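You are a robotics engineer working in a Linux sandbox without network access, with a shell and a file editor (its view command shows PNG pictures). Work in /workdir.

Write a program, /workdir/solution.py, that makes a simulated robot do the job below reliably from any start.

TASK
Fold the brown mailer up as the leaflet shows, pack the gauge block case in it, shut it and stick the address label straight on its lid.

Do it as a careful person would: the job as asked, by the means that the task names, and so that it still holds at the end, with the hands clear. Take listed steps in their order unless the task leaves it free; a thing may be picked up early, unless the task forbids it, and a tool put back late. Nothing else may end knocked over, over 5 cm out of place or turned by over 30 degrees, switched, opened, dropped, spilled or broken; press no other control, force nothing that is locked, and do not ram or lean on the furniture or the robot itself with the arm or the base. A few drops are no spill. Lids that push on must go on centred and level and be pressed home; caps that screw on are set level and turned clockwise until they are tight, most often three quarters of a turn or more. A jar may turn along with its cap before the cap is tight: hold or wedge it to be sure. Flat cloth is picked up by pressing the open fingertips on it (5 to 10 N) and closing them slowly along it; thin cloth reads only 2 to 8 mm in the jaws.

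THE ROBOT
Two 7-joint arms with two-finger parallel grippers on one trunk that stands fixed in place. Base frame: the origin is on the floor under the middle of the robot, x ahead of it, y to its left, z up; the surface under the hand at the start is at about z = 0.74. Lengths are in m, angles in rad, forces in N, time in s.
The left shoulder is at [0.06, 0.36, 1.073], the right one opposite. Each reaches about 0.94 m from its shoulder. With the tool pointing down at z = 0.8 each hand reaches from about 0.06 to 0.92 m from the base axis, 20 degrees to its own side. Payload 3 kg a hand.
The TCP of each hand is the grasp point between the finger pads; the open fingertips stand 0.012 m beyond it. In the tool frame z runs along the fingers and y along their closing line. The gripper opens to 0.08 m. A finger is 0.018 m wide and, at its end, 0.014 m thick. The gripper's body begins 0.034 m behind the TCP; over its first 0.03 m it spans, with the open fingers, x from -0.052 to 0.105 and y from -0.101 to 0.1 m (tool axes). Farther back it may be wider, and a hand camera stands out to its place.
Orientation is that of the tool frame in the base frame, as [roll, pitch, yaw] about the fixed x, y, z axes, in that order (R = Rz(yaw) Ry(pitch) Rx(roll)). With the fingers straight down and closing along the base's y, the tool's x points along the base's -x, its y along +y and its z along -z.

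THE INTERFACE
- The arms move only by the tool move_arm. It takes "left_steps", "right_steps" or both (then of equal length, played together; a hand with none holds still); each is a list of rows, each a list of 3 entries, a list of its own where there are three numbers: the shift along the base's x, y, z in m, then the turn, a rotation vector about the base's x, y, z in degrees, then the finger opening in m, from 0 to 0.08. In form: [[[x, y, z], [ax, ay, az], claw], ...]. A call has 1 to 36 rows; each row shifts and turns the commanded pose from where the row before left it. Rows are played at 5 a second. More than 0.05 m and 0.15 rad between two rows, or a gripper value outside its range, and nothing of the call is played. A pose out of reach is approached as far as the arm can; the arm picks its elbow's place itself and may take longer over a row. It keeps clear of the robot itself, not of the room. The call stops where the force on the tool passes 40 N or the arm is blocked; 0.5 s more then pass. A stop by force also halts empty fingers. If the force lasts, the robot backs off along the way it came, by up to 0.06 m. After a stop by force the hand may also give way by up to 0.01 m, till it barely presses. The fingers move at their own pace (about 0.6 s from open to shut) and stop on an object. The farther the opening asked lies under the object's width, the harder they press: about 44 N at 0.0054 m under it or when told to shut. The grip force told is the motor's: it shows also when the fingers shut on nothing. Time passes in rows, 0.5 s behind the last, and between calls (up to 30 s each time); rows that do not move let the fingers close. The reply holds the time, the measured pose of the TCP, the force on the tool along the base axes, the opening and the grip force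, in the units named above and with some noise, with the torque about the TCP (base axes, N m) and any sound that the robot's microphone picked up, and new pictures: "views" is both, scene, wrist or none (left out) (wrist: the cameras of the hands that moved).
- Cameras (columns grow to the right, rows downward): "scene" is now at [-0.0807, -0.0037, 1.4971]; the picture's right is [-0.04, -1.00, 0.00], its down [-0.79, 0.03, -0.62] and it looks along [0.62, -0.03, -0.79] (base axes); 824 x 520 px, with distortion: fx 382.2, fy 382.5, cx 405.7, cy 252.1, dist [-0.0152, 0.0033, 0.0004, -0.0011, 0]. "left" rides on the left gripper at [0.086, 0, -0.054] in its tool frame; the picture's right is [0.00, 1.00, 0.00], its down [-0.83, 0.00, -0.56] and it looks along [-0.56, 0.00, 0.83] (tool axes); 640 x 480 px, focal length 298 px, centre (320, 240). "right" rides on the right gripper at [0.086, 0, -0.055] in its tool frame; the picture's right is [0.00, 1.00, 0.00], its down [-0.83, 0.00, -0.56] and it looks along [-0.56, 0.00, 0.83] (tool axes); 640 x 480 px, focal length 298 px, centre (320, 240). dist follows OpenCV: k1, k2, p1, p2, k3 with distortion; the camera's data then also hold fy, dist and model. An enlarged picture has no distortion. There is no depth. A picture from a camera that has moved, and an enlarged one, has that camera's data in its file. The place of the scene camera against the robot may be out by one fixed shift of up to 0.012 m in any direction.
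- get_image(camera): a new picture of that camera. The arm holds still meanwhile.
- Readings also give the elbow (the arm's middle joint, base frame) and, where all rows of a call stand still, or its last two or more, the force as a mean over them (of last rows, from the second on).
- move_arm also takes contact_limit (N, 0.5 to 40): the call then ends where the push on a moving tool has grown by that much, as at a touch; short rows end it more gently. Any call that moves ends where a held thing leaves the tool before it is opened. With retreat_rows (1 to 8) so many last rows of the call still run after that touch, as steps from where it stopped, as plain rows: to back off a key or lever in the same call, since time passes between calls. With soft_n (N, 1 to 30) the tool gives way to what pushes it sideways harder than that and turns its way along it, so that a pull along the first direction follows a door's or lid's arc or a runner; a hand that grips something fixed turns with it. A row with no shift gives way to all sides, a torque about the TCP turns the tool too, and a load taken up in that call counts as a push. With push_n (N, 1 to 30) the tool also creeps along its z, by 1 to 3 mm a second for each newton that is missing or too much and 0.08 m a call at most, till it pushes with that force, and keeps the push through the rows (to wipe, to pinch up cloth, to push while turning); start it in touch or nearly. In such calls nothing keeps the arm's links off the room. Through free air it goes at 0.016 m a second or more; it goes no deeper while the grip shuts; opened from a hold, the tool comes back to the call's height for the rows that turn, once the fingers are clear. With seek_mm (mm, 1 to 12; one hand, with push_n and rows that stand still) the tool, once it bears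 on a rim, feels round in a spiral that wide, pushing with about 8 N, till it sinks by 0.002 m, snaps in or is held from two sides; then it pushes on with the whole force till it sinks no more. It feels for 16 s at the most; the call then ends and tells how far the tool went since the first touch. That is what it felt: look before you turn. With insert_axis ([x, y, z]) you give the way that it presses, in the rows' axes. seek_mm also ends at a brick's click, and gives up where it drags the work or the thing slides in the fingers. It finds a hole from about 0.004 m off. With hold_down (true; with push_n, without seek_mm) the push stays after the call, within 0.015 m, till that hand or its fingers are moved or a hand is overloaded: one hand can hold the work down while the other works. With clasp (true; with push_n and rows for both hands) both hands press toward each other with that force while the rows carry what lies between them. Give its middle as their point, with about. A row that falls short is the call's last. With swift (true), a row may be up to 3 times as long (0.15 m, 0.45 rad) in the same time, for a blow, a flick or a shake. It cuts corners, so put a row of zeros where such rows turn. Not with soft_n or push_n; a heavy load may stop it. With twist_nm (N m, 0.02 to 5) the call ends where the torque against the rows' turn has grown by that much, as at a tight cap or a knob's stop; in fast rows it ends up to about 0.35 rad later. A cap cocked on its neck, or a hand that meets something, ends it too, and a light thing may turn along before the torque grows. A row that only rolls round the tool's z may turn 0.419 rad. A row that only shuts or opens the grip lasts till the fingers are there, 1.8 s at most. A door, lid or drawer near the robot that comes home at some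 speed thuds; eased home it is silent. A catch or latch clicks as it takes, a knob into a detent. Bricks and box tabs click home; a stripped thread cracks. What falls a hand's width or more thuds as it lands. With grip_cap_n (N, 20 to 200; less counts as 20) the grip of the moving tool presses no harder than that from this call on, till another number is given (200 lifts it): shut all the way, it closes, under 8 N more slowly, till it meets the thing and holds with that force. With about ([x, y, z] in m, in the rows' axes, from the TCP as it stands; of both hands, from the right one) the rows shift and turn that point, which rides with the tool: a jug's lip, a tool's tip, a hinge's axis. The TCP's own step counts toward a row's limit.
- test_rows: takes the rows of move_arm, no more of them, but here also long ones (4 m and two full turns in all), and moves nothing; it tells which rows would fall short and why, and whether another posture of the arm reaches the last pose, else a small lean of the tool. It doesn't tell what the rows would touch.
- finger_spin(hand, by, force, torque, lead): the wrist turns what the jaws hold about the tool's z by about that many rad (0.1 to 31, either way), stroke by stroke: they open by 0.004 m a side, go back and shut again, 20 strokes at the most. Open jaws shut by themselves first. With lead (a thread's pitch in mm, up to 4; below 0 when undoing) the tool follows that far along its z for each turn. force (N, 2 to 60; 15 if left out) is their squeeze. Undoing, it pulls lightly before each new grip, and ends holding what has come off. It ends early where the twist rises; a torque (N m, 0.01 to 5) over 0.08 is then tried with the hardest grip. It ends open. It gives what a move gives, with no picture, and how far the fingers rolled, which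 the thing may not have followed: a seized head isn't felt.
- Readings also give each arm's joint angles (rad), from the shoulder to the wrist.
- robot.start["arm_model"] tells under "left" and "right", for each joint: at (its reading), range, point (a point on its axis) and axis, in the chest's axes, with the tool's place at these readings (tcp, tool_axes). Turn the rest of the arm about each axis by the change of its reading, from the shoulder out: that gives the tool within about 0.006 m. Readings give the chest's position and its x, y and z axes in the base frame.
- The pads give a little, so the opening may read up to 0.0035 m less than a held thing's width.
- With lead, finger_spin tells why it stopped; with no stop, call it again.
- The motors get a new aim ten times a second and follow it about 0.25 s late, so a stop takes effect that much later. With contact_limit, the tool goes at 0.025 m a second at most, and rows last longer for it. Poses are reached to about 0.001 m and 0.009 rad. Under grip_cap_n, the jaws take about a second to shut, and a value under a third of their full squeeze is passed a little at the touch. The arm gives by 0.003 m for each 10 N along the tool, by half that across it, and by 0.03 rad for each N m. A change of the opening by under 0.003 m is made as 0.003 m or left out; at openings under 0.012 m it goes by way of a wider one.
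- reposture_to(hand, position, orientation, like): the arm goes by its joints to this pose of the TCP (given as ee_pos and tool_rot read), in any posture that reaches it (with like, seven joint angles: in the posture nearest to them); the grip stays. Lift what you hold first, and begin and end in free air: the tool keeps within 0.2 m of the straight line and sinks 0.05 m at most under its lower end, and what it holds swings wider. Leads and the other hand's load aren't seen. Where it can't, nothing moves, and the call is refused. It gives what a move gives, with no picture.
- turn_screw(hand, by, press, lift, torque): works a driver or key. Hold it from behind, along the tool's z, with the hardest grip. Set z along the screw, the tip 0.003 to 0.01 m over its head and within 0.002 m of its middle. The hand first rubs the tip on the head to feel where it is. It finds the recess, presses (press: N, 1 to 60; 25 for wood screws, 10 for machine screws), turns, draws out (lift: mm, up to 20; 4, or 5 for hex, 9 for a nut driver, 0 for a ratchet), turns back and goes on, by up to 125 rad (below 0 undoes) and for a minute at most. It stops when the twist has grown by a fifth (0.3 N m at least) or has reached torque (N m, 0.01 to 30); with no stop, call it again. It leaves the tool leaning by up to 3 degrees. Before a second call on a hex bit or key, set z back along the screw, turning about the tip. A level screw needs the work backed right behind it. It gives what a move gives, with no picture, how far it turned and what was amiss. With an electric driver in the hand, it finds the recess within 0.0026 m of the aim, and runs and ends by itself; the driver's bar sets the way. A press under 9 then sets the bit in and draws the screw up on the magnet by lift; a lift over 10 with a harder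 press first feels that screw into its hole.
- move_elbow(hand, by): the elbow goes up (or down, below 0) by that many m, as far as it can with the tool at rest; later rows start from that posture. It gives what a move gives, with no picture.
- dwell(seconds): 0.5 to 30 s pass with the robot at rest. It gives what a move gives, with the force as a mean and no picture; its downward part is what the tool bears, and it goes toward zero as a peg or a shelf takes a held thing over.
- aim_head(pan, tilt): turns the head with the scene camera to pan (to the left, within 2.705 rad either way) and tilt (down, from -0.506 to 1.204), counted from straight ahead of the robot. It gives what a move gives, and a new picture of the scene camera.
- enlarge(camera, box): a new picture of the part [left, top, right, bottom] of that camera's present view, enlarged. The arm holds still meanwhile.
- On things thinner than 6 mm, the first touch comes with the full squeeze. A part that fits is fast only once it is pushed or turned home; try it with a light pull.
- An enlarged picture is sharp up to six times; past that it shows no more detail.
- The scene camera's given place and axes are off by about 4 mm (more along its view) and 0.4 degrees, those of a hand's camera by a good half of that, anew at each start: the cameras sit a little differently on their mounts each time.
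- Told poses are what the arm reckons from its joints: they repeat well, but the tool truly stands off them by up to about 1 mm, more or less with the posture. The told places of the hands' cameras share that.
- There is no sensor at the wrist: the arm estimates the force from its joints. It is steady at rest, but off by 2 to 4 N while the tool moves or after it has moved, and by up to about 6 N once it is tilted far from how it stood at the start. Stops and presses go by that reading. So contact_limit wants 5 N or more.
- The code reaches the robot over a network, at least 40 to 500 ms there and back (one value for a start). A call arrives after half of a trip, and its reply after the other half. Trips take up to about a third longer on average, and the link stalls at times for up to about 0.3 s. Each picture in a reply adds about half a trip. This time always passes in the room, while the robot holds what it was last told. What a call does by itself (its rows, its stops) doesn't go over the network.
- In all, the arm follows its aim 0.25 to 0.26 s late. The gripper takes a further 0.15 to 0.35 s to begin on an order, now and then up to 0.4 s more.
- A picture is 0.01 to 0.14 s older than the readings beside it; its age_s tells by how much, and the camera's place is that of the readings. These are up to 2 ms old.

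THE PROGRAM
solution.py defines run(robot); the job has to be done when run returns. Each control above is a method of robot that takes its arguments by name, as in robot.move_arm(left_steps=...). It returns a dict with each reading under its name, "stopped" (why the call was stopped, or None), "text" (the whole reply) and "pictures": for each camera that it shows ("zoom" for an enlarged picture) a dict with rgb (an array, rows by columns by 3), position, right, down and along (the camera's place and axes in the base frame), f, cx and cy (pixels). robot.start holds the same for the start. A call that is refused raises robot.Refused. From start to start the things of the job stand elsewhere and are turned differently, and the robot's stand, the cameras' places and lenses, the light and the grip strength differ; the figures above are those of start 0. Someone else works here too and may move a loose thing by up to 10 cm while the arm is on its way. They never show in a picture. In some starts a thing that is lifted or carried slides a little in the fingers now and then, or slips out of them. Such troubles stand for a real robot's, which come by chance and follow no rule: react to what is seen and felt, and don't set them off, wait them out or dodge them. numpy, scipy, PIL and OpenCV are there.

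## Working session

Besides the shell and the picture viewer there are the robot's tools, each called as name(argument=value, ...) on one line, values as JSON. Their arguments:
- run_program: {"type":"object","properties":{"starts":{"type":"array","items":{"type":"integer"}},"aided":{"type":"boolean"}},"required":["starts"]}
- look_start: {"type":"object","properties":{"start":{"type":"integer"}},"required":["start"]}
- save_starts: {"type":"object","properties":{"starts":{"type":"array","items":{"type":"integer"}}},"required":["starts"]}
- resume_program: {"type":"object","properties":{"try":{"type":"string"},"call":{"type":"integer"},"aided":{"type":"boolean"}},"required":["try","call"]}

Start 0 reads:
clock: 0.0
left_ee_pos: [0.5495, 0.2155, 1.0258]
left_tool_rot: [3.141, 0.0, 3.141]
left_contact_force: [0.0, 0.0, 0.0]
left_moment: [0.0, 0.0, 0.0]
left_gripper_width: 0.08
left_finger_force: 0.0
left_joint angles: [0.199, -0.059, 0.087, 2.262, 0.007, 0.937, 0.283]
left_elbow: [0.121, 0.34, 1.3932]
right_ee_pos: [0.4731, -0.2004, 1.0472]
right_tool_rot: [3.141, -0.002, 3.141]
right_contact_force: [0.0, 0.0, 0.0]
right_moment: [0.0, 0.0, 0.0]
right_gripper_width: 0.08
right_finger_force: 0.0
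right_joint angles: [0.208, -0.29, 0.154, 2.447, 0.054, 0.983, 0.328]
right_elbow: [0.046, -0.3499, 1.399]
chest position: [0.0001, 0.0, 1.073]
chest axes: [[1.0, 0.0004, 0.0], [-0.0004, 1.0, 0.0], [0.0, 0.0, 1.0]]
head pan, tilt: [-0.044, 0.906]
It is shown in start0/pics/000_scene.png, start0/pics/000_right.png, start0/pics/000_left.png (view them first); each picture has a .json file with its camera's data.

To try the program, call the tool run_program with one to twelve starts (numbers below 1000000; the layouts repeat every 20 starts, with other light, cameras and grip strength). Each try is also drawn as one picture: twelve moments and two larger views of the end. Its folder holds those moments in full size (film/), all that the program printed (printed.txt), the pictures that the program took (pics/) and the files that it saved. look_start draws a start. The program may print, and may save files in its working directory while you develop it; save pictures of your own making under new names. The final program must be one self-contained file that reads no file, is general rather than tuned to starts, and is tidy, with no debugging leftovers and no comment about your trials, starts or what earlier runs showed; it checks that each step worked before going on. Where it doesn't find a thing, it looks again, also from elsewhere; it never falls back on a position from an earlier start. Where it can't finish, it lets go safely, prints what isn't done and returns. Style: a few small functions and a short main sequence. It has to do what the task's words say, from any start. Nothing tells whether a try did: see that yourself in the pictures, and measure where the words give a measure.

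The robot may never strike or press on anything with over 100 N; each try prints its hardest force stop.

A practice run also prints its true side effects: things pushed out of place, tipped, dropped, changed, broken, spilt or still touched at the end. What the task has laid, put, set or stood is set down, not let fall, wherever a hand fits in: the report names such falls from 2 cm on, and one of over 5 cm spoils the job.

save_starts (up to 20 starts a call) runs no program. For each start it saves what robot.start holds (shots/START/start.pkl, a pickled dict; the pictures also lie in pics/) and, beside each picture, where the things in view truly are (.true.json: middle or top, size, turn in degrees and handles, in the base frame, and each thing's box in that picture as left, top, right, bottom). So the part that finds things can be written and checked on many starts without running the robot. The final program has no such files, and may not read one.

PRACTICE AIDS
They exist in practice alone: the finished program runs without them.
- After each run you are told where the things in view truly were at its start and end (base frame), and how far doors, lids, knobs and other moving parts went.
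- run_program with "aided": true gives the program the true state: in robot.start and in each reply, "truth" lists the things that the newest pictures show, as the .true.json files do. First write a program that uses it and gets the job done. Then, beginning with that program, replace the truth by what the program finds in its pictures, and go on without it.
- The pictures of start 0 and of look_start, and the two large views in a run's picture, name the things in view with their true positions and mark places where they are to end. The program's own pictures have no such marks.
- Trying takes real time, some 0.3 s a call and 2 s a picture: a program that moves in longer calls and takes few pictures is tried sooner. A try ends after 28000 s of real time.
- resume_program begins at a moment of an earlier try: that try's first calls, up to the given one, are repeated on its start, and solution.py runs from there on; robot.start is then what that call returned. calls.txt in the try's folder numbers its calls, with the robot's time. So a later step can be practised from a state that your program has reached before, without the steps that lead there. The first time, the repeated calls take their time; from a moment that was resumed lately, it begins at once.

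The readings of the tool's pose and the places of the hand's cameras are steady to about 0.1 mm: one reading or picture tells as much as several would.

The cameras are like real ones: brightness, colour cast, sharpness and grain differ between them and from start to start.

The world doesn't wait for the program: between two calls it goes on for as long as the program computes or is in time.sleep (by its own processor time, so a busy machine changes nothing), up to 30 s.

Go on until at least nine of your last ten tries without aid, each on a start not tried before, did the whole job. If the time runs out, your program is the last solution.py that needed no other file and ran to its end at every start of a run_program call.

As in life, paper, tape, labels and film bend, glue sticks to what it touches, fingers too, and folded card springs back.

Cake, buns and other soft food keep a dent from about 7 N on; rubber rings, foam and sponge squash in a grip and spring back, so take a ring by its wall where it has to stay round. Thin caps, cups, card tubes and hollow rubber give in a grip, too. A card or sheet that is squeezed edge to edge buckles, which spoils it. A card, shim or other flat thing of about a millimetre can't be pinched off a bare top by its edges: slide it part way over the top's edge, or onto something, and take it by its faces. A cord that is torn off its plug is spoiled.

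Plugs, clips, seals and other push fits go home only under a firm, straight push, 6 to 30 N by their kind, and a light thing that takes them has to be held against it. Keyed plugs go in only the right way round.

```bash
cd /workdir; ls -laR . | head -50; cat start0/pics/*.json; nproc; free -g; python3 -V
```

```text
.:
total 16
drwxr-xr-x  4 agent agent 4096 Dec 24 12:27 .
drwxr-xr-x 22 root  root  4096 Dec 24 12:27 ..
drwxr-xr-x  2 agent agent 4096 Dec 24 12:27 pics
drwxr-xr-x  3 agent agent 4096 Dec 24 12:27 start0

./pics:
total 8
drwxr-xr-x 2 agent agent 4096 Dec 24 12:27 .
drwxr-xr-x 4 agent agent 4096 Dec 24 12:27 ..

./start0:
total 12
drwxr-xr-x 3 agent agent 4096 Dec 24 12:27 .
drwxr-xr-x 4 agent agent 4096 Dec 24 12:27 ..
drwxr-xr-x 2 agent agent 4096 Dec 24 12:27 pics

./start0/pics:
total 1568
drwxr-xr-x 2 agent agent   4096 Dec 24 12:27 .
drwxr-xr-x 3 agent agent   4096 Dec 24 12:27 ..
-rw-r--r-- 1 agent agent    196 Jan  1  1970 000_left.json
-rw-r--r-- 1 agent agent 369519 Jan  1  1970 000_left.png
-rw-r--r-- 1 agent agent    193 Jan  1  1970 000_right.json
-rw-r--r-- 1 agent agent 514403 Jan  1  1970 000_right.png
-rw-r--r-- 1 agent agent    279 Jan  1  1970 000_scene.json
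-rw-r--r-- 1 agent agent 695718 Jan  1  1970 000_scene.png
{"position": [0.4636, 0.2152, 1.0801], "right": [-0.0008, 1.0, -0.0014], "down": [0.8263, 0.0013, 0.5633], "along": [0.5633, -0.0007, -0.8263], "f": 298.2, "cx": 320.0, "cy": 240.0, "age_s": 0.02}{"position": [0.3873, -0.2001, 1.1025], "right": [0.0, 1.0, -0.0011], "down": [0.8274, 0.0007, 0.5616], "along": [0.5616, -0.001, -0.8274], "f": 298.2, "cx": 320.0, "cy": 240.0, "age_s": 0.031}{"position": [-0.0807, -0.0037, 1.4971], "right": [-0.0432, -0.9991, 0.0], "down": [-0.7867, 0.034, -0.6164], "along": [0.6158, -0.0266, -0.7874], "f": 382.2, "cx": 405.7, "cy": 252.1, "fy": 382.5, "dist": [-0.0152, 0.0033, 0.0004, -0.0011, 0], "model": "radial", "age_s": 0.031}2
               total        used        free      shared  buff/cache   available
Mem:               3           0           3           0           0           3
Swap:              0           0           0
Python 3.13.15
```

View /workdir/start0/pics/000_scene.png

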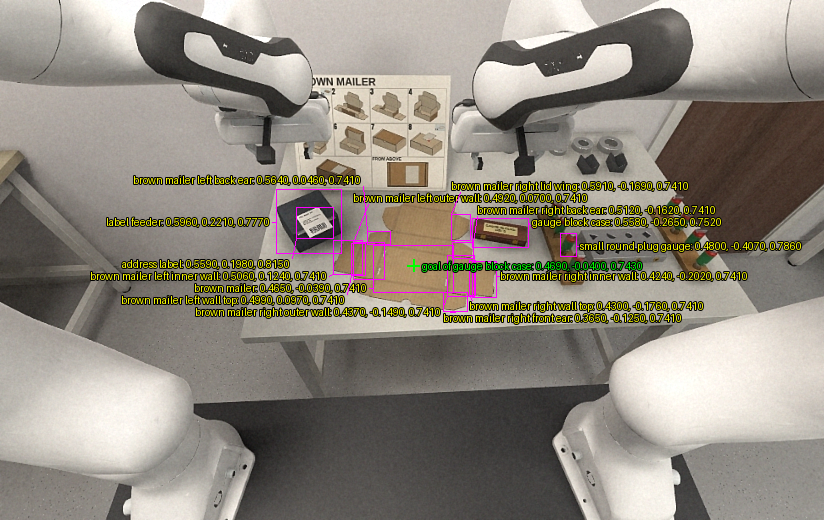

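View /workdir/start0/pics/000_right.png

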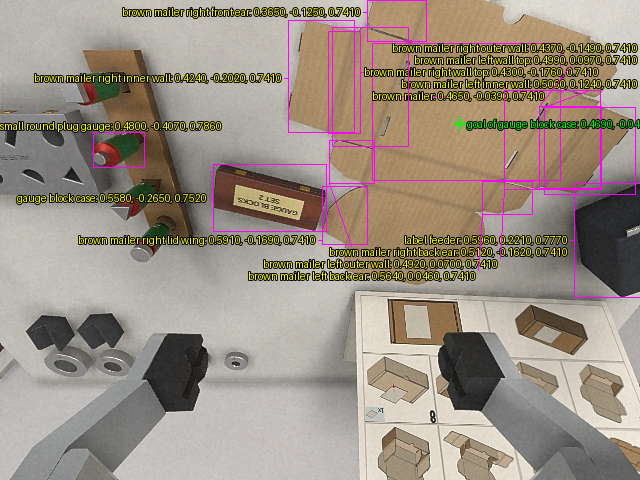

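View /workdir/start0/pics/000_left.png

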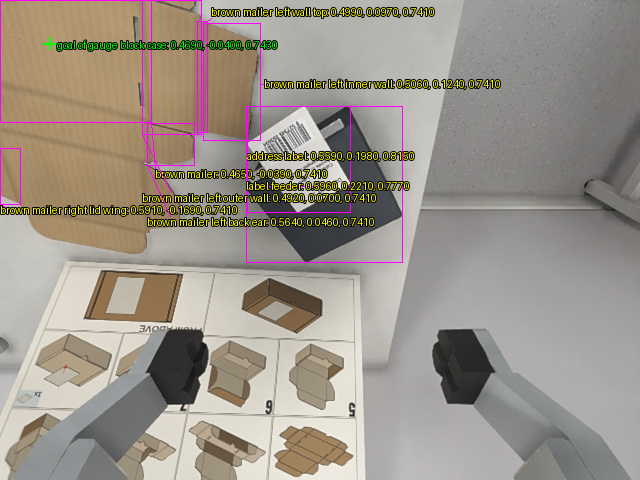

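save_starts(starts=[0,1,2,3,4,5,6,7,8,9,10,11,12,13,14,15,16,17,18,19])

```text
shots/0: start.pkl, pics/000_scene.true.json, pics/000_right.true.json, pics/000_left.true.json
shots/1: start.pkl, pics/000_scene.true.json, pics/000_right.true.json, pics/000_left.true.json
shots/2: start.pkl, pics/000_scene.true.json, pics/000_right.true.json, pics/000_left.true.json
shots/3: start.pkl, pics/000_scene.true.json, pics/000_right.true.json, pics/000_left.true.json
shots/4: start.pkl, pics/000_scene.true.json, pics/000_right.true.json, pics/000_left.true.json
shots/5: start.pkl, pics/000_scene.true.json, pics/000_right.true.json, pics/000_left.true.json
shots/6: start.pkl, pics/000_scene.true.json, pics/000_right.true.json, pics/000_left.true.json
shots/7: start.pkl, pics/000_scene.true.json, pics/000_right.true.json, pics/000_left.true.json
shots/8: start.pkl, pics/000_scene.true.json, pics/000_right.true.json, pics/000_left.true.json
shots/9: start.pkl, pics/000_scene.true.json, pics/000_right.true.json, pics/000_left.true.json
shots/10: start.pkl, pics/000_scene.true.json, pics/000_right.true.json, pics/000_left.true.json
shots/11: start.pkl, pics/000_scene.true.json, pics/000_right.true.json, pics/000_left.true.json
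shots/12: start.pkl, pics/000_scene.true.json, pics/000_right.true.json, pics/000_left.true.json
shots/13: start.pkl, pics/000_scene.true.json, pics/000_right.true.json, pics/000_left.true.json
shots/14: start.pkl, pics/000_scene.true.json, pics/000_right.true.json, pics/000_left.true.json
shots/15: start.pkl, pics/000_scene.true.json, pics/000_right.true.json, pics/000_left.true.json
shots/16: start.pkl, pics/000_scene.true.json, pics/000_right.true.json, pics/000_left.true.json
shots/17: start.pkl, pics/000_scene.true.json, pics/000_right.true.json, pics/000_left.true.json
shots/18: start.pkl, pics/000_scene.true.json, pics/000_right.true.json, pics/000_left.true.json
shots/19: start.pkl, pics/000_scene.true.json, pics/000_right.true.json, pics/000_left.true.json
```

```bash
cd /workdir; ls -R shots | head -40; cat shots/0/pics/*scene*.true.json
```

```text
shots:
0
1
10
11
12
13
14
15
16
17
18
19
2
3
4
5
6
7
8
9

shots/0:
pics
start.pkl

shots/0/pics:
000_left.json
000_left.png
000_left.true.json
000_right.json
000_right.png
000_right.true.json
000_scene.json
000_scene.png
000_scene.true.json

shots/1:
pics
start.pkl
{"time_s": 0.0, "things": [{"name": "brown mailer", "centre": [0.465, -0.039, 0.741], "size": [0.176, 0.105, 0.003], "yaw": -104.0, "tilt": 0, "foot_top_z": [0.74, 0.743], "box": [373, 245, 453, 292]}, {"name": "gauge block case", "centre": [0.558, -0.265, 0.752], "size": [0.135, 0.052, 0.024], "yaw": -106.0, "tilt": 0, "foot_top_z": [0.74, 0.764], "box": [472, 218, 528, 247]}, {"name": "brown mailer inside", "top": [0.469, -0.04, 0.743], "size": [0.132, 0.078], "yaw": -104.0}, {"name": "address label", "centre": [0.559, 0.198, 0.815], "size": [0.06, 0.08, 0.0], "yaw": -59.0, "tilt": 0, "foot_top_z": [0.815, 0.816], "box": [296, 207, 333, 238]}, {"name":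 "label feeder", "centre": [0.596, 0.221, 0.777], "size": [0.12, 0.118, 0.075], "yaw": -59.0, "tilt": 0, "foot_top_z": [0.74, 0.815], "box": [276, 189, 341, 253]}, {"name": "brown mailer left inner wall", "centre": [0.506, 0.124, 0.741], "handles": [[0.51, 0.139, 0.741]], "moves": "turns", "axis": [0.97, -0.24, 0.0], "pivot": [0.5, 0.1, 0.741], "now": 0.0, "shut_open": [90.0, 0.0], "box": [333, 240, 362, 274]}, {"name": "brown mailer right wall top", "centre": [0.43, -0.176, 0.741], "moves": "turns", "axis": [-0.97, 0.24, 0.0], "pivot": [0.431, -0.172, 0.741], "now": 0.0, "shut_open": [90.0, 0.0], "box": [469, 260, 475, 295]}, {"name": "brown mailer right inner wall", "centre": [0.424, -0.202, 0.741], "handles": [[0.42, -0.218, 0.741]], "moves": "turns", "axis": [-0.97, 0.24, 0.0], "pivot": [0.429, -0.179, 0.741], "now": 0.0, "shut_open": [90.0, 0.0], "box": [472, 261, 496, 297]}, {"name": "brown mailer right back ear", "centre": [0.512, -0.162, 0.741], "handles": [[0.504, -0.179, 0.741]], "moves": "turns", "axis": [-0.97, 0.24, 0.0], "pivot": [0.519, -0.141, 0.741], "now": 0.0, "shut_open": [90.0, 0.0], "box": [452, 242, 473, 258]}, {"name": "brown mailer left wall top", "centre": [0.499, 0.097, 0.741], "moves": "turns", "axis": [0.97, -0.24, 0.0], "pivot": [0.498, 0.094, 0.741], "now": 0.0, "shut_open": [90.0, 0.0], "box": [351, 243, 365, 275]}, {"name": "brown mailer right outer wall", "centre": [0.437, -0.149, 0.741], "moves": "turns", "axis": [-0.97, 0.24, 0.0], "pivot": [0.443, -0.125, 0.741], "now": -0.0, "shut_open": [90.0, 0.0], "box": [447, 255, 474, 296]}, {"name": "brown mailer left outer wall", "centre": [0.492, 0.07, 0.741], "moves": "turns", "axis": [0.97, -0.24, 0.0], "pivot": [0.486, 0.046, 0.741], "now": -0.0, "shut_open": [90.0, 0.0], "box": [353, 242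, 384, 279]}, {"name": "small round plug gauge", "centre": [0.48, -0.407, 0.786], "size": [0.023, 0.023, 0.082], "yaw": -90.0, "tilt": 0, "foot_top_z": [0.745, 0.827], "box": [560, 233, 576, 256]}, {"name": "brown mailer right lid wing", "centre": [0.591, -0.169, 0.741], "handles": [[0.598, -0.185, 0.741]], "moves": "turns", "axis": [-0.97, 0.24, 0.0], "pivot": [0.592, -0.151, 0.741], "now": 0.0, "shut_open": [90.0, 0.0], "box": [451, 214, 470, 240]}, {"name": "brown mailer left back ear", "centre": [0.564, 0.046, 0.741], "handles": [[0.565, 0.065, 0.741]], "moves": "turns", "axis": [0.97, -0.24, 0.0], "pivot": [0.561, 0.024, 0.741], "now": 0.0, "shut_open": [90.0, 0.0], "box": [367, 231, 390, 244]}, {"name": "brown mailer right front ear", "centre": [0.365, -0.125, 0.741], "handles": [[0.364, -0.143, 0.741]], "moves": "turns", "axis": [-0.97, 0.24, 0.0], "pivot": [0.369, -0.103, 0.741], "now": -0.0, "shut_open": [90.0, 0.0], "box": [443, 292, 467, 311]}]}
```

```bash
cd /workdir; mkdir -p dev; cat > dev/list.py <<'E'
import json,glob,pickle
for s in range(20):
    T={}
    for c in ['scene','left','right']:
        for t in json.load(open(f'shots/{s}/pics/000_{c}.true.json'))['things']:
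            T[t['name']]=t
    print('---',s)
    for k,t in T.items():
        if 'moves' in t: continue
        print('  ',k,t.get('centre',t.get('top')),t['size'],t['yaw'])
d=pickle.load(open('shots/0/start.pkl','rb'))
for k,v in d.items():
    if k!='pictures': print(k,v)
E
python3 dev/list.py
python3 - <<'E'
from PIL import Image
import numpy as np
for k in range(2):
    W=Image.new('RGB',(4*480,3*290))
    for i in range(10):
        im=Image.open(f'/workdir/shots/{k*10+i}/pics/000_scene.png').crop((170,60,650,350))
        W.paste(im,((i%4)*480,(i//4)*290))
    W.save(f'/workdir/dev/m{k}.png')
E
```

```text
--- 0
   brown mailer [0.465, -0.039, 0.741] [0.176, 0.105, 0.003] -104.0
   gauge block case [0.558, -0.265, 0.752] [0.135, 0.052, 0.024] -106.0
   brown mailer inside [0.469, -0.04, 0.743] [0.132, 0.078] -104.0
   address label [0.559, 0.198, 0.815] [0.06, 0.08, 0.0] -59.0
   label feeder [0.596, 0.221, 0.777] [0.12, 0.118, 0.075] -59.0
   small round plug gauge [0.48, -0.407, 0.786] [0.023, 0.023, 0.082] -90.0
--- 1
   brown mailer [0.543, -0.071, 0.741] [0.176, 0.105, 0.003] -87.0
   gauge block case [0.679, -0.288, 0.752] [0.135, 0.052, 0.024] -70.0
   brown mailer inside [0.547, -0.071, 0.743] [0.132, 0.078] -87.0
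   address label [0.659, 0.144, 0.815] [0.06, 0.08, 0.0] -92.0
   label feeder [0.702, 0.142, 0.777] [0.12, 0.118, 0.075] -92.0
   square plug gauge [0.524, -0.457, 0.786] [0.023, 0.023, 0.082] -90.0
   small round plug gauge [0.58, -0.457, 0.786] [0.023, 0.023, 0.082] -90.0
--- 2
   brown mailer [0.54, -0.135, 0.741] [0.176, 0.105, 0.003] -63.0
   gauge block case [0.811, -0.262, 0.752] [0.135, 0.052, 0.024] 168.0
   brown mailer inside [0.544, -0.133, 0.743] [0.132, 0.078] -63.0
   address label [0.688, 0.26, 0.815] [0.06, 0.08, 0.0] -79.0
   square plug gauge [0.524, -0.357, 0.786] [0.023, 0.023, 0.082] -90.0
   small round plug gauge [0.58, -0.357, 0.786] [0.023, 0.023, 0.082] -90.0
   triangle plug gauge [0.636, -0.357, 0.786] [0.023, 0.023, 0.082] -90.0
--- 3
   brown mailer [0.439, 0.055, 0.741] [0.176, 0.105, 0.003] -91.0
   gauge block case [0.638, -0.16, 0.752] [0.135, 0.052, 0.024] 154.0
   brown mailer inside [0.443, 0.054, 0.743] [0.132, 0.078] -91.0
   address label [0.587, 0.318, 0.815] [0.06, 0.08, 0.0] -95.0
   label feeder [0.629, 0.314, 0.777] [0.12, 0.118, 0.075] -95.0
   triangle plug gauge [0.536, -0.357, 0.786] [0.023, 0.023, 0.082] -90.0
   small round plug gauge [0.48, -0.357, 0.786] [0.023, 0.023, 0.082] -90.0
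   large round plug gauge [0.592, -0.357, 0.786] [0.023, 0.023, 0.082] -90.0
   square plug gauge [0.424, -0.357, 0.786] [0.023, 0.023, 0.082] -90.0
--- 4
   brown mailer [0.485, -0.147, 0.741] [0.176, 0.105, 0.003] -93.0
   gauge block case [0.61, -0.372, 0.752] [0.135, 0.052, 0.024] 55.0
   brown mailer inside [0.489, -0.147, 0.743] [0.132, 0.078] -93.0
   address label [0.649, 0.134, 0.815] [0.06, 0.08, 0.0] -103.0
   label feeder [0.691, 0.125, 0.777] [0.12, 0.118, 0.075] -103.0
   square plug gauge [0.474, -0.507, 0.786] [0.023, 0.023, 0.082] -90.0
--- 5
   brown mailer [0.49, -0.062, 0.741] [0.176, 0.105, 0.003] -137.0
   gauge block case [0.575, -0.328, 0.752] [0.135, 0.052, 0.024] 11.0
   brown mailer inside [0.493, -0.065, 0.743] [0.132, 0.078] -137.0
   address label [0.639, 0.133, 0.815] [0.06, 0.08, 0.0] -96.0
--- 6
   brown mailer [0.375, -0.031, 0.741] [0.176, 0.105, 0.003] -121.0
   gauge block case [0.52, -0.303, 0.752] [0.135, 0.052, 0.024] 168.0
   brown mailer inside [0.378, -0.033, 0.743] [0.132, 0.078] -121.0
   address label [0.526, 0.205, 0.815] [0.06, 0.08, 0.0] -95.0
   label feeder [0.569, 0.201, 0.777] [0.12, 0.118, 0.075] -95.0
   mailer leaflet [0.764, -0.027, 0.873] [0.42, 0.193, 0.265] -88.0
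   triangle plug gauge [0.486, -0.457, 0.786] [0.023, 0.023, 0.082] -90.0
--- 7
   brown mailer [0.562, -0.181, 0.741] [0.176, 0.105, 0.003] -77.0
   gauge block case [0.733, -0.317, 0.752] [0.135, 0.052, 0.024] 11.0
   brown mailer inside [0.566, -0.18, 0.743] [0.132, 0.078] -77.0
   address label [0.686, 0.148, 0.815] [0.06, 0.08, 0.0] -104.0
   label feeder [0.728, 0.138, 0.777] [0.12, 0.118, 0.075] -104.0
   square plug gauge [0.524, -0.507, 0.786] [0.023, 0.023, 0.082] -90.0
   small round plug gauge [0.58, -0.507, 0.786] [0.023, 0.023, 0.082] -90.0
--- 8
   brown mailer [0.374, -0.068, 0.741] [0.176, 0.105, 0.003] -80.0
   gauge block case [0.532, -0.291, 0.752] [0.135, 0.052, 0.024] -147.0
   brown mailer inside [0.378, -0.068, 0.743] [0.132, 0.078] -80.0
   address label [0.497, 0.179, 0.815] [0.06, 0.08, 0.0] -92.0
   label feeder [0.54, 0.178, 0.777] [0.12, 0.118, 0.075] -92.0
   mailer leaflet [0.81, -0.011, 0.873] [0.42, 0.193, 0.265] -90.0
   large round plug gauge [0.542, -0.457, 0.786] [0.023, 0.023, 0.082] -90.0
   triangle plug gauge [0.486, -0.457, 0.786] [0.023, 0.023, 0.082] -90.0
   small round plug gauge [0.43, -0.457, 0.786] [0.023, 0.023, 0.082] -90.0
   gauge holder [0.458, -0.457, 0.748] [0.05, 0.224, 0.016] -90.0
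   square plug gauge [0.374, -0.457, 0.786] [0.023, 0.023, 0.082] -90.0
--- 9
   brown mailer [0.529, -0.085, 0.741] [0.176, 0.105, 0.003] -100.0
   gauge block case [0.665, -0.314, 0.752] [0.135, 0.052, 0.024] -58.0
   brown mailer inside [0.533, -0.085, 0.743] [0.132, 0.078] -100.0
   address label [0.628, 0.197, 0.815] [0.06, 0.08, 0.0] -92.0
   label feeder [0.671, 0.196, 0.777] [0.12, 0.118, 0.075] -92.0
   square plug gauge [0.524, -0.457, 0.786] [0.023, 0.023, 0.082] -90.0
   small round plug gauge [0.58, -0.457, 0.786] [0.023, 0.023, 0.082] -90.0
   triangle plug gauge [0.636, -0.457, 0.786] [0.023, 0.023, 0.082] -90.0
--- 10
   brown mailer [0.404, 0.087, 0.741] [0.176, 0.105, 0.003] -114.0
   gauge block case [0.518, -0.189, 0.752] [0.135, 0.052, 0.024] 150.0
   brown mailer inside [0.408, 0.086, 0.743] [0.132, 0.078] -114.0
   address label [0.54, 0.242, 0.815] [0.06, 0.08, 0.0] -74.0
   triangle plug gauge [0.486, -0.357, 0.786] [0.023, 0.023, 0.082] -90.0
   small round plug gauge [0.43, -0.357, 0.786] [0.023, 0.023, 0.082] -90.0
   large round plug gauge [0.542, -0.357, 0.786] [0.023, 0.023, 0.082] -90.0
   square plug gauge [0.374, -0.357, 0.786] [0.023, 0.023, 0.082] -90.0
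   gauge holder [0.458, -0.357, 0.748] [0.05, 0.224, 0.016] -90.0
   label feeder [0.581, 0.255, 0.777] [0.12, 0.118, 0.075] -74.0
--- 11
   brown mailer [0.491, -0.011, 0.741] [0.176, 0.105, 0.003] 74.0
   gauge block case [0.521, -0.216, 0.752] [0.135, 0.052, 0.024] 39.0
   brown mailer inside [0.487, -0.01, 0.743] [0.132, 0.078] 74.0
   address label [0.581, 0.273, 0.815] [0.06, 0.08, 0.0] -62.0
   label feeder [0.619, 0.294, 0.777] [0.12, 0.118, 0.075] -62.0
   large round plug gauge [0.592, -0.357, 0.786] [0.023, 0.023, 0.082] -90.0
   triangle plug gauge [0.536, -0.357, 0.786] [0.023, 0.023, 0.082] -90.0
   small round plug gauge [0.48, -0.357, 0.786] [0.023, 0.023, 0.082] -90.0
   gauge holder [0.508, -0.357, 0.748] [0.05, 0.224, 0.016] -90.0
   square plug gauge [0.424, -0.357, 0.786] [0.023, 0.023, 0.082] -90.0
--- 12
   brown mailer [0.544, -0.041, 0.741] [0.176, 0.105, 0.003] -113.0
   gauge block case [0.662, -0.272, 0.752] [0.135, 0.052, 0.024] 170.0
   brown mailer inside [0.548, -0.042, 0.743] [0.132, 0.078] -113.0
   address label [0.707, 0.174, 0.815] [0.06, 0.08, 0.0] -107.0
   square plug gauge [0.524, -0.407, 0.786] [0.023, 0.023, 0.082] -90.0
   small round plug gauge [0.58, -0.407, 0.786] [0.023, 0.023, 0.082] -90.0
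   label feeder [0.749, 0.161, 0.777] [0.12, 0.118, 0.075] -107.0
   triangle plug gauge [0.636, -0.407, 0.786] [0.023, 0.023, 0.082] -90.0
--- 13
   brown mailer [0.394, 0.046, 0.741] [0.176, 0.105, 0.003] -91.0
   gauge block case [0.594, -0.193, 0.752] [0.135, 0.052, 0.024] -79.0
   brown mailer inside [0.398, 0.046, 0.743] [0.132, 0.078] -91.0
   address label [0.494, 0.316, 0.815] [0.06, 0.08, 0.0] -90.0
   label feeder [0.537, 0.316, 0.777] [0.12, 0.118, 0.075] -90.0
   large round plug gauge [0.542, -0.307, 0.786] [0.023, 0.023, 0.082] -90.0
   triangle plug gauge [0.486, -0.307, 0.786] [0.023, 0.023, 0.082] -90.0
   small round plug gauge [0.43, -0.307, 0.786] [0.023, 0.023, 0.082] -90.0
   gauge holder [0.458, -0.307, 0.748] [0.05, 0.224, 0.016] -90.0
   square plug gauge [0.374, -0.307, 0.786] [0.023, 0.023, 0.082] -90.0
--- 14
   brown mailer [0.388, -0.163, 0.741] [0.176, 0.105, 0.003] -94.0
   gauge block case [0.67, -0.329, 0.752] [0.135, 0.052, 0.024] 71.0
   brown mailer inside [0.392, -0.163, 0.743] [0.132, 0.078] -94.0
   address label [0.556, 0.138, 0.815] [0.06, 0.08, 0.0] -88.0
   small round plug gauge [0.48, -0.507, 0.786] [0.023, 0.023, 0.082] -90.0
   square plug gauge [0.424, -0.507, 0.786] [0.023, 0.023, 0.082] -90.0
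   triangle plug gauge [0.536, -0.507, 0.786] [0.023, 0.023, 0.082] -90.0
   label feeder [0.599, 0.139, 0.777] [0.12, 0.118, 0.075] -88.0
   large round plug gauge [0.592, -0.507, 0.786] [0.023, 0.023, 0.082] -90.0
   gauge holder [0.508, -0.507, 0.748] [0.05, 0.224, 0.016] -90.0
--- 15
   brown mailer [0.492, 0.034, 0.741] [0.176, 0.105, 0.003] -128.0
   gauge block case [0.609, -0.285, 0.752] [0.135, 0.052, 0.024] -30.0
   brown mailer inside [0.495, 0.032, 0.743] [0.132, 0.078] -128.0
   address label [0.659, 0.164, 0.815] [0.06, 0.08, 0.0] -76.0
   square plug gauge [0.474, -0.407, 0.786] [0.023, 0.023, 0.082] -90.0
   small round plug gauge [0.53, -0.407, 0.786] [0.023, 0.023, 0.082] -90.0
   triangle plug gauge [0.586, -0.407, 0.786] [0.023, 0.023, 0.082] -90.0
   gauge holder [0.558, -0.407, 0.748] [0.05, 0.224, 0.016] -90.0
   large round plug gauge [0.642, -0.407, 0.786] [0.023, 0.023, 0.082] -90.0
   label feeder [0.701, 0.174, 0.777] [0.12, 0.118, 0.075] -76.0
--- 16
   brown mailer [0.436, 0.104, 0.741] [0.176, 0.105, 0.003] -100.0
   gauge block case [0.6, -0.144, 0.752] [0.135, 0.052, 0.024] 31.0
   brown mailer inside [0.439, 0.103, 0.743] [0.132, 0.078] -100.0
   address label [0.577, 0.335, 0.815] [0.06, 0.08, 0.0] -95.0
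   label feeder [0.62, 0.331, 0.777] [0.12, 0.118, 0.075] -95.0
   large round plug gauge [0.592, -0.307, 0.786] [0.023, 0.023, 0.082] -90.0
   triangle plug gauge [0.536, -0.307, 0.786] [0.023, 0.023, 0.082] -90.0
   small round plug gauge [0.48, -0.307, 0.786] [0.023, 0.023, 0.082] -90.0
--- 17
   brown mailer [0.42, -0.059, 0.741] [0.176, 0.105, 0.003] -81.0
   gauge block case [0.599, -0.235, 0.752] [0.135, 0.052, 0.024] 111.0
   brown mailer inside [0.424, -0.058, 0.743] [0.132, 0.078] -81.0
   address label [0.492, 0.256, 0.815] [0.06, 0.08, 0.0] -119.0
   triangle plug gauge [0.536, -0.407, 0.786] [0.023, 0.023, 0.082] -90.0
   small round plug gauge [0.48, -0.407, 0.786] [0.023, 0.023, 0.082] -90.0
   large round plug gauge [0.592, -0.407, 0.786] [0.023, 0.023, 0.082] -90.0
   square plug gauge [0.424, -0.407, 0.786] [0.023, 0.023, 0.082] -90.0
   label feeder [0.53, 0.235, 0.777] [0.12, 0.118, 0.075] -119.0
   gauge holder [0.508, -0.407, 0.748] [0.05, 0.224, 0.016] -90.0
--- 18
   brown mailer [0.489, 0.065, 0.741] [0.176, 0.105, 0.003] 126.0
   gauge block case [0.59, -0.266, 0.752] [0.135, 0.052, 0.024] -172.0
   brown mailer inside [0.486, 0.062, 0.743] [0.132, 0.078] 126.0
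   address label [0.541, 0.257, 0.815] [0.06, 0.08, 0.0] -79.0
   label feeder [0.583, 0.265, 0.777] [0.12, 0.118, 0.075] -79.0
   triangle plug gauge [0.586, -0.357, 0.786] [0.023, 0.023, 0.082] -90.0
   small round plug gauge [0.53, -0.357, 0.786] [0.023, 0.023, 0.082] -90.0
   large round plug gauge [0.642, -0.357, 0.786] [0.023, 0.023, 0.082] -90.0
   square plug gauge [0.474, -0.357, 0.786] [0.023, 0.023, 0.082] -90.0
   gauge holder [0.558, -0.357, 0.748] [0.05, 0.224, 0.016] -90.0
--- 19
   brown mailer [0.547, 0.027, 0.741] [0.176, 0.105, 0.003] -100.0
   gauge block case [0.643, -0.216, 0.752] [0.135, 0.052, 0.024] -71.0
   brown mailer inside [0.551, 0.027, 0.743] [0.132, 0.078] -100.0
   address label [0.662, 0.23, 0.815] [0.06, 0.08, 0.0] -68.0
   label feeder [0.702, 0.246, 0.777] [0.12, 0.118, 0.075] -68.0
   small round plug gauge [0.58, -0.357, 0.786] [0.023, 0.023, 0.082] -90.0
   triangle plug gauge [0.636, -0.357, 0.786] [0.023, 0.023, 0.082] -90.0
   square plug gauge [0.524, -0.357, 0.786] [0.023, 0.023, 0.082] -90.0
   large round plug gauge [0.692, -0.357, 0.786] [0.023, 0.023, 0.082] -90.0
stopped None
text clock: 0.0
left_ee_pos: [0.5495, 0.2155, 1.0258]
left_tool_rot: [3.141, 0.0, 3.141]
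left_contact_force: [0.0, 0.0, 0.0]
left_moment: [0.0, 0.0, 0.0]
left_gripper_width: 0.08
left_finger_force: 0.0
left_joint angles: [0.199, -0.059, 0.087, 2.262, 0.007, 0.937, 0.283]
left_elbow: [0.121, 0.34, 1.3932]
right_ee_pos: [0.4731, -0.2004, 1.0472]
right_tool_rot: [3.141, -0.002, 3.141]
right_contact_force: [0.0, 0.0, 0.0]
right_moment: [0.0, 0.0, 0.0]
right_gripper_width: 0.08
right_finger_force: 0.0
right_joint angles: [0.208, -0.29, 0.154, 2.447, 0.054, 0.983, 0.328]
right_elbow: [0.046, -0.3499, 1.399]
chest position: [0.0001, 0.0, 1.073]
chest axes: [[1.0, 0.0004, 0.0], [-0.0004, 1.0, 0.0], [0.0, 0.0, 1.0]]
head pan, tilt: [-0.044, 0.906]
clock 0.0
left_ee_pos [0.5495, 0.2155, 1.0258]
left_tool_rot [3.141, 0.0, 3.141]
left_contact_force [0.0, 0.0, 0.0]
left_moment [0.0, 0.0, 0.0]
left_gripper_width 0.08
left_finger_force 0.0
left_joint angles [0.199, -0.059, 0.087, 2.262, 0.007, 0.937, 0.283]
left_elbow [0.121, 0.34, 1.3932]
right_ee_pos [0.4731, -0.2004, 1.0472]
right_tool_rot [3.141, -0.002, 3.141]
right_contact_force [0.0, 0.0, 0.0]
right_moment [0.0, 0.0, 0.0]
right_gripper_width 0.08
right_finger_force 0.0
right_joint angles [0.208, -0.29, 0.154, 2.447, 0.054, 0.983, 0.328]
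right_elbow [0.046, -0.3499, 1.399]
chest position [0.0001, 0.0, 1.073]
chest axes [[1.0, 0.0004, 0.0], [-0.0004, 1.0, 0.0], [0.0, 0.0, 1.0]]
head pan, tilt [-0.044, 0.906]
arm_model {'left': {'at': [0.19879, -0.05899, 0.08762, 2.26247, 0.00628, 0.93724, 0.28205], 'range': [[-2.86234, 2.86234], [-1.72788, 1.72788], [-2.86234, 2.86234], [0.10472, 3.03687], [-2.86234, 2.86234], [-0.57596, 3.12414], [-3.64774, 2.07694]], 'point': [[0.06, 0.36, 0.0], [0.06, 0.36, 0.0], [0.0417, 0.3637, 0.3155], [0.1207, 0.3404, 0.3203], [0.4648, 0.24, 0.1597], [0.4648, 0.24, 0.1597], [0.5494, 0.2155, 0.0527]], 'axis': [[0.0, 0.0, -1.0], [0.1974, 0.9803, 0.0], [0.0578, -0.0116, -0.9983], [0.2823, 0.9593, 0.0052], [-0.7744, 0.2247, 0.5915], [0.2787, 0.9604, 0.0001], [-0.0006, 0.0001, 1.0]], 'slides': [False, False, False, False, False, False, False], 'tcp': [0.5494, 0.2155, -0.0473], 'tool_axes': [[-1.0, 0.0004, -0.0006], [0.0004, 1.0, -0.0001], [0.0006, -0.0001, -1.0]]}, 'right': {'at': [0.20839, -0.28938, 0.15446, 2.44625, 0.05341, 0.98314, 0.32795], 'range': [[-2.86234, 2.86234], [-1.72788, 1.72788], [-2.86234, 2.86234], [0.10472, 3.03687], [-2.86234, 2.86234], [-0.57596, 3.12414], [-3.64774, 2.07694]], 'point': [[0.06, -0.36, 0.0], [0.06, -0.36, 0.0], [-0.0282, -0.3787, 0.3029], [0.0456, -0.3501, 0.3261], [0.3899, -0.2286, 0.1814], [0.3899, -0.2286, 0.1814], [0.4732, -0.2004, 0.0743]], 'axis': [[0.0, 0.0, 1.0], [-0.2069, 0.9784, 0.0], [-0.2792, -0.059, 0.9584], [-0.3486, 0.9362, -0.0439], [0.7876, 0.2672, -0.5553], [-0.321, 0.9471, 0.0006], [-0.0012, 0.0002, -1.0]], 'slides': [False, False, False, False, False, False, False], 'tcp': [0.473, -0.2004, -0.0257], 'tool_axes': [[-1.0, 0.0012, 0.0012], [0.0012, 1.0, 0.0002], [-0.0012, 0.0002, -1.0]]}}
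```

View /workdir/dev/m0.png

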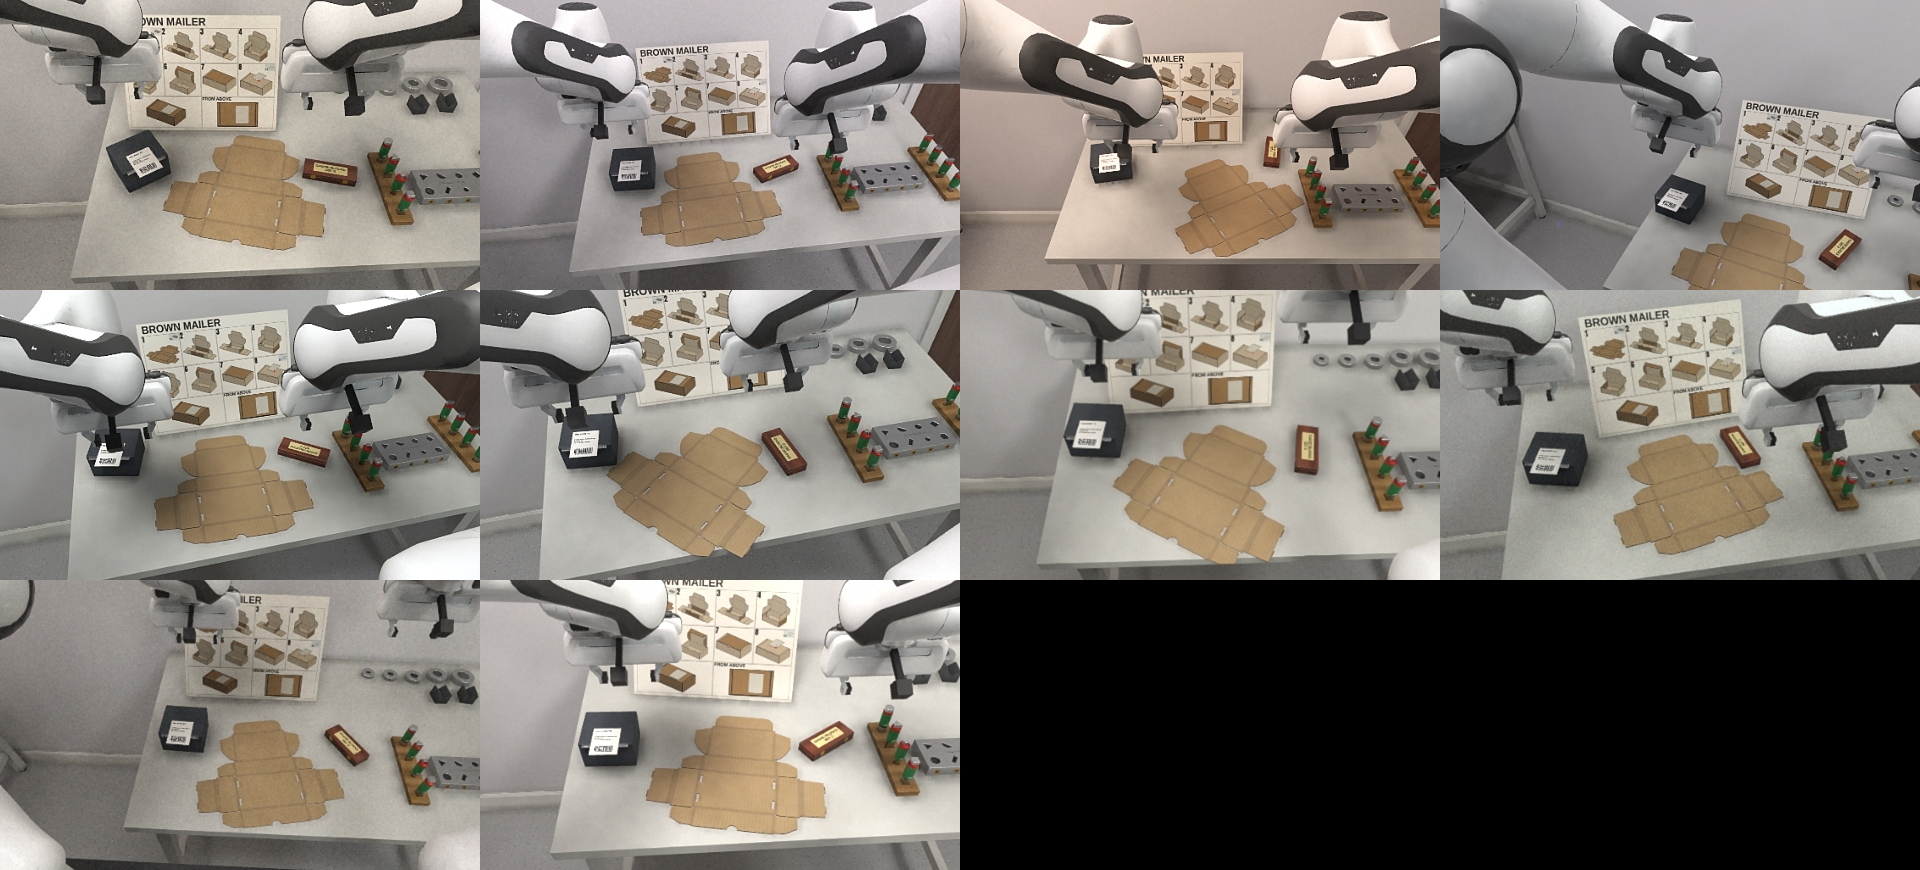

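View /workdir/dev/m1.png

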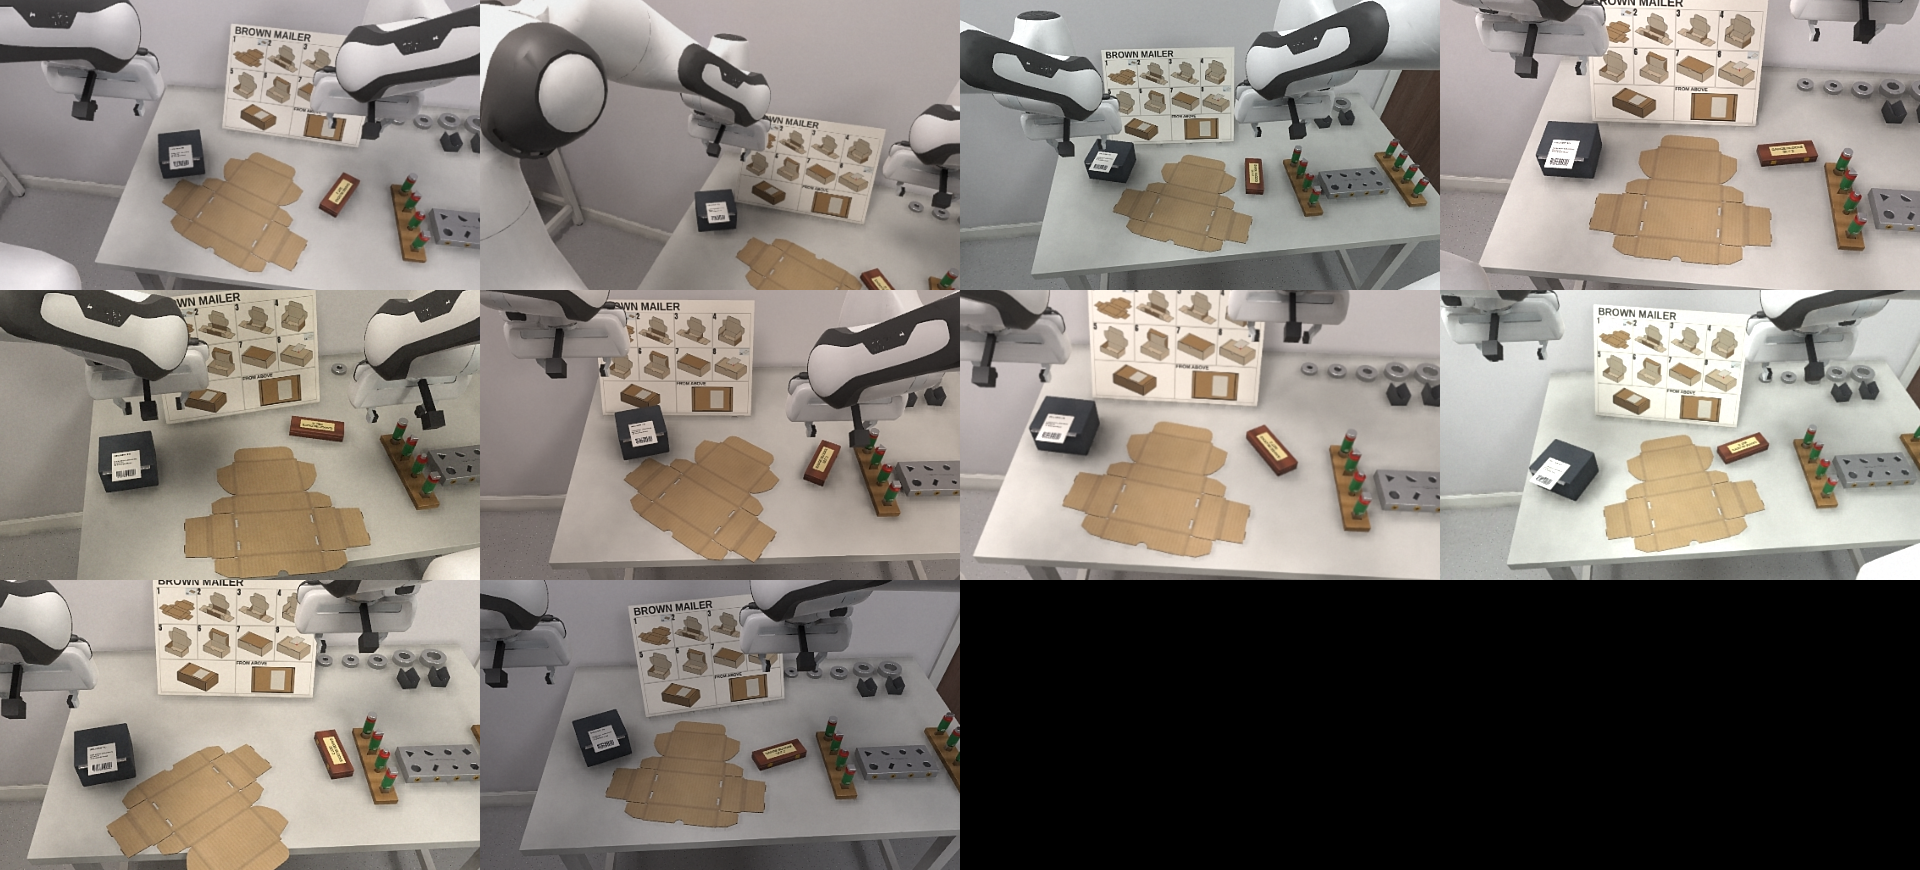

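```bash
cd /workdir; cat > solution.py <<'E'
import numpy as np, json, pickle
from scipy.spatial.transform import Rotation as Rot
def go(robot,st,hand,p,R=None,w=0.08,views=None):
    p0=np.array(st[hand+'_ee_pos']); R0=Rot.from_euler('xyz',st[hand+'_tool_rot'])
    d=np.array(p)-p0; rv=(R*R0.inv()).as_rotvec() if R is not None else np.zeros(3)
    n=int(max(1,np.ceil(np.linalg.norm(d)/0.04),np.ceil(np.linalg.norm(rv)/0.12)))
    rows=[[list(d/n),list(np.degrees(rv/n)),w]]*n
    kw={hand+'_steps':rows}
    if views: kw['views']=views
    return robot.move_arm(**kw)
def run(robot):
    st=robot.start
    print(json.dumps(st['truth'])[:6000])
    st=go(robot,st,'left',[0.40,0.42,1.05])
    st=go(robot,st,'right',[0.40,-0.42,1.05],views='both')
    print(st['text'])
    print({k:v for k,v in st['pictures']['scene'].items() if k!='rgb'})
    for box in ([280,60,460,200],[290,80,380,140],[360,80,450,140],[290,115,380,170],[360,115,450,170],[290,145,380,200],[360,145,450,200],[320,190,510,320],[265,180,355,260]):
        r=robot.enlarge(camera='scene',box=box)
    print(r['text'])
    print(json.dumps(r['truth']))
E
```

```text
(no output)
```

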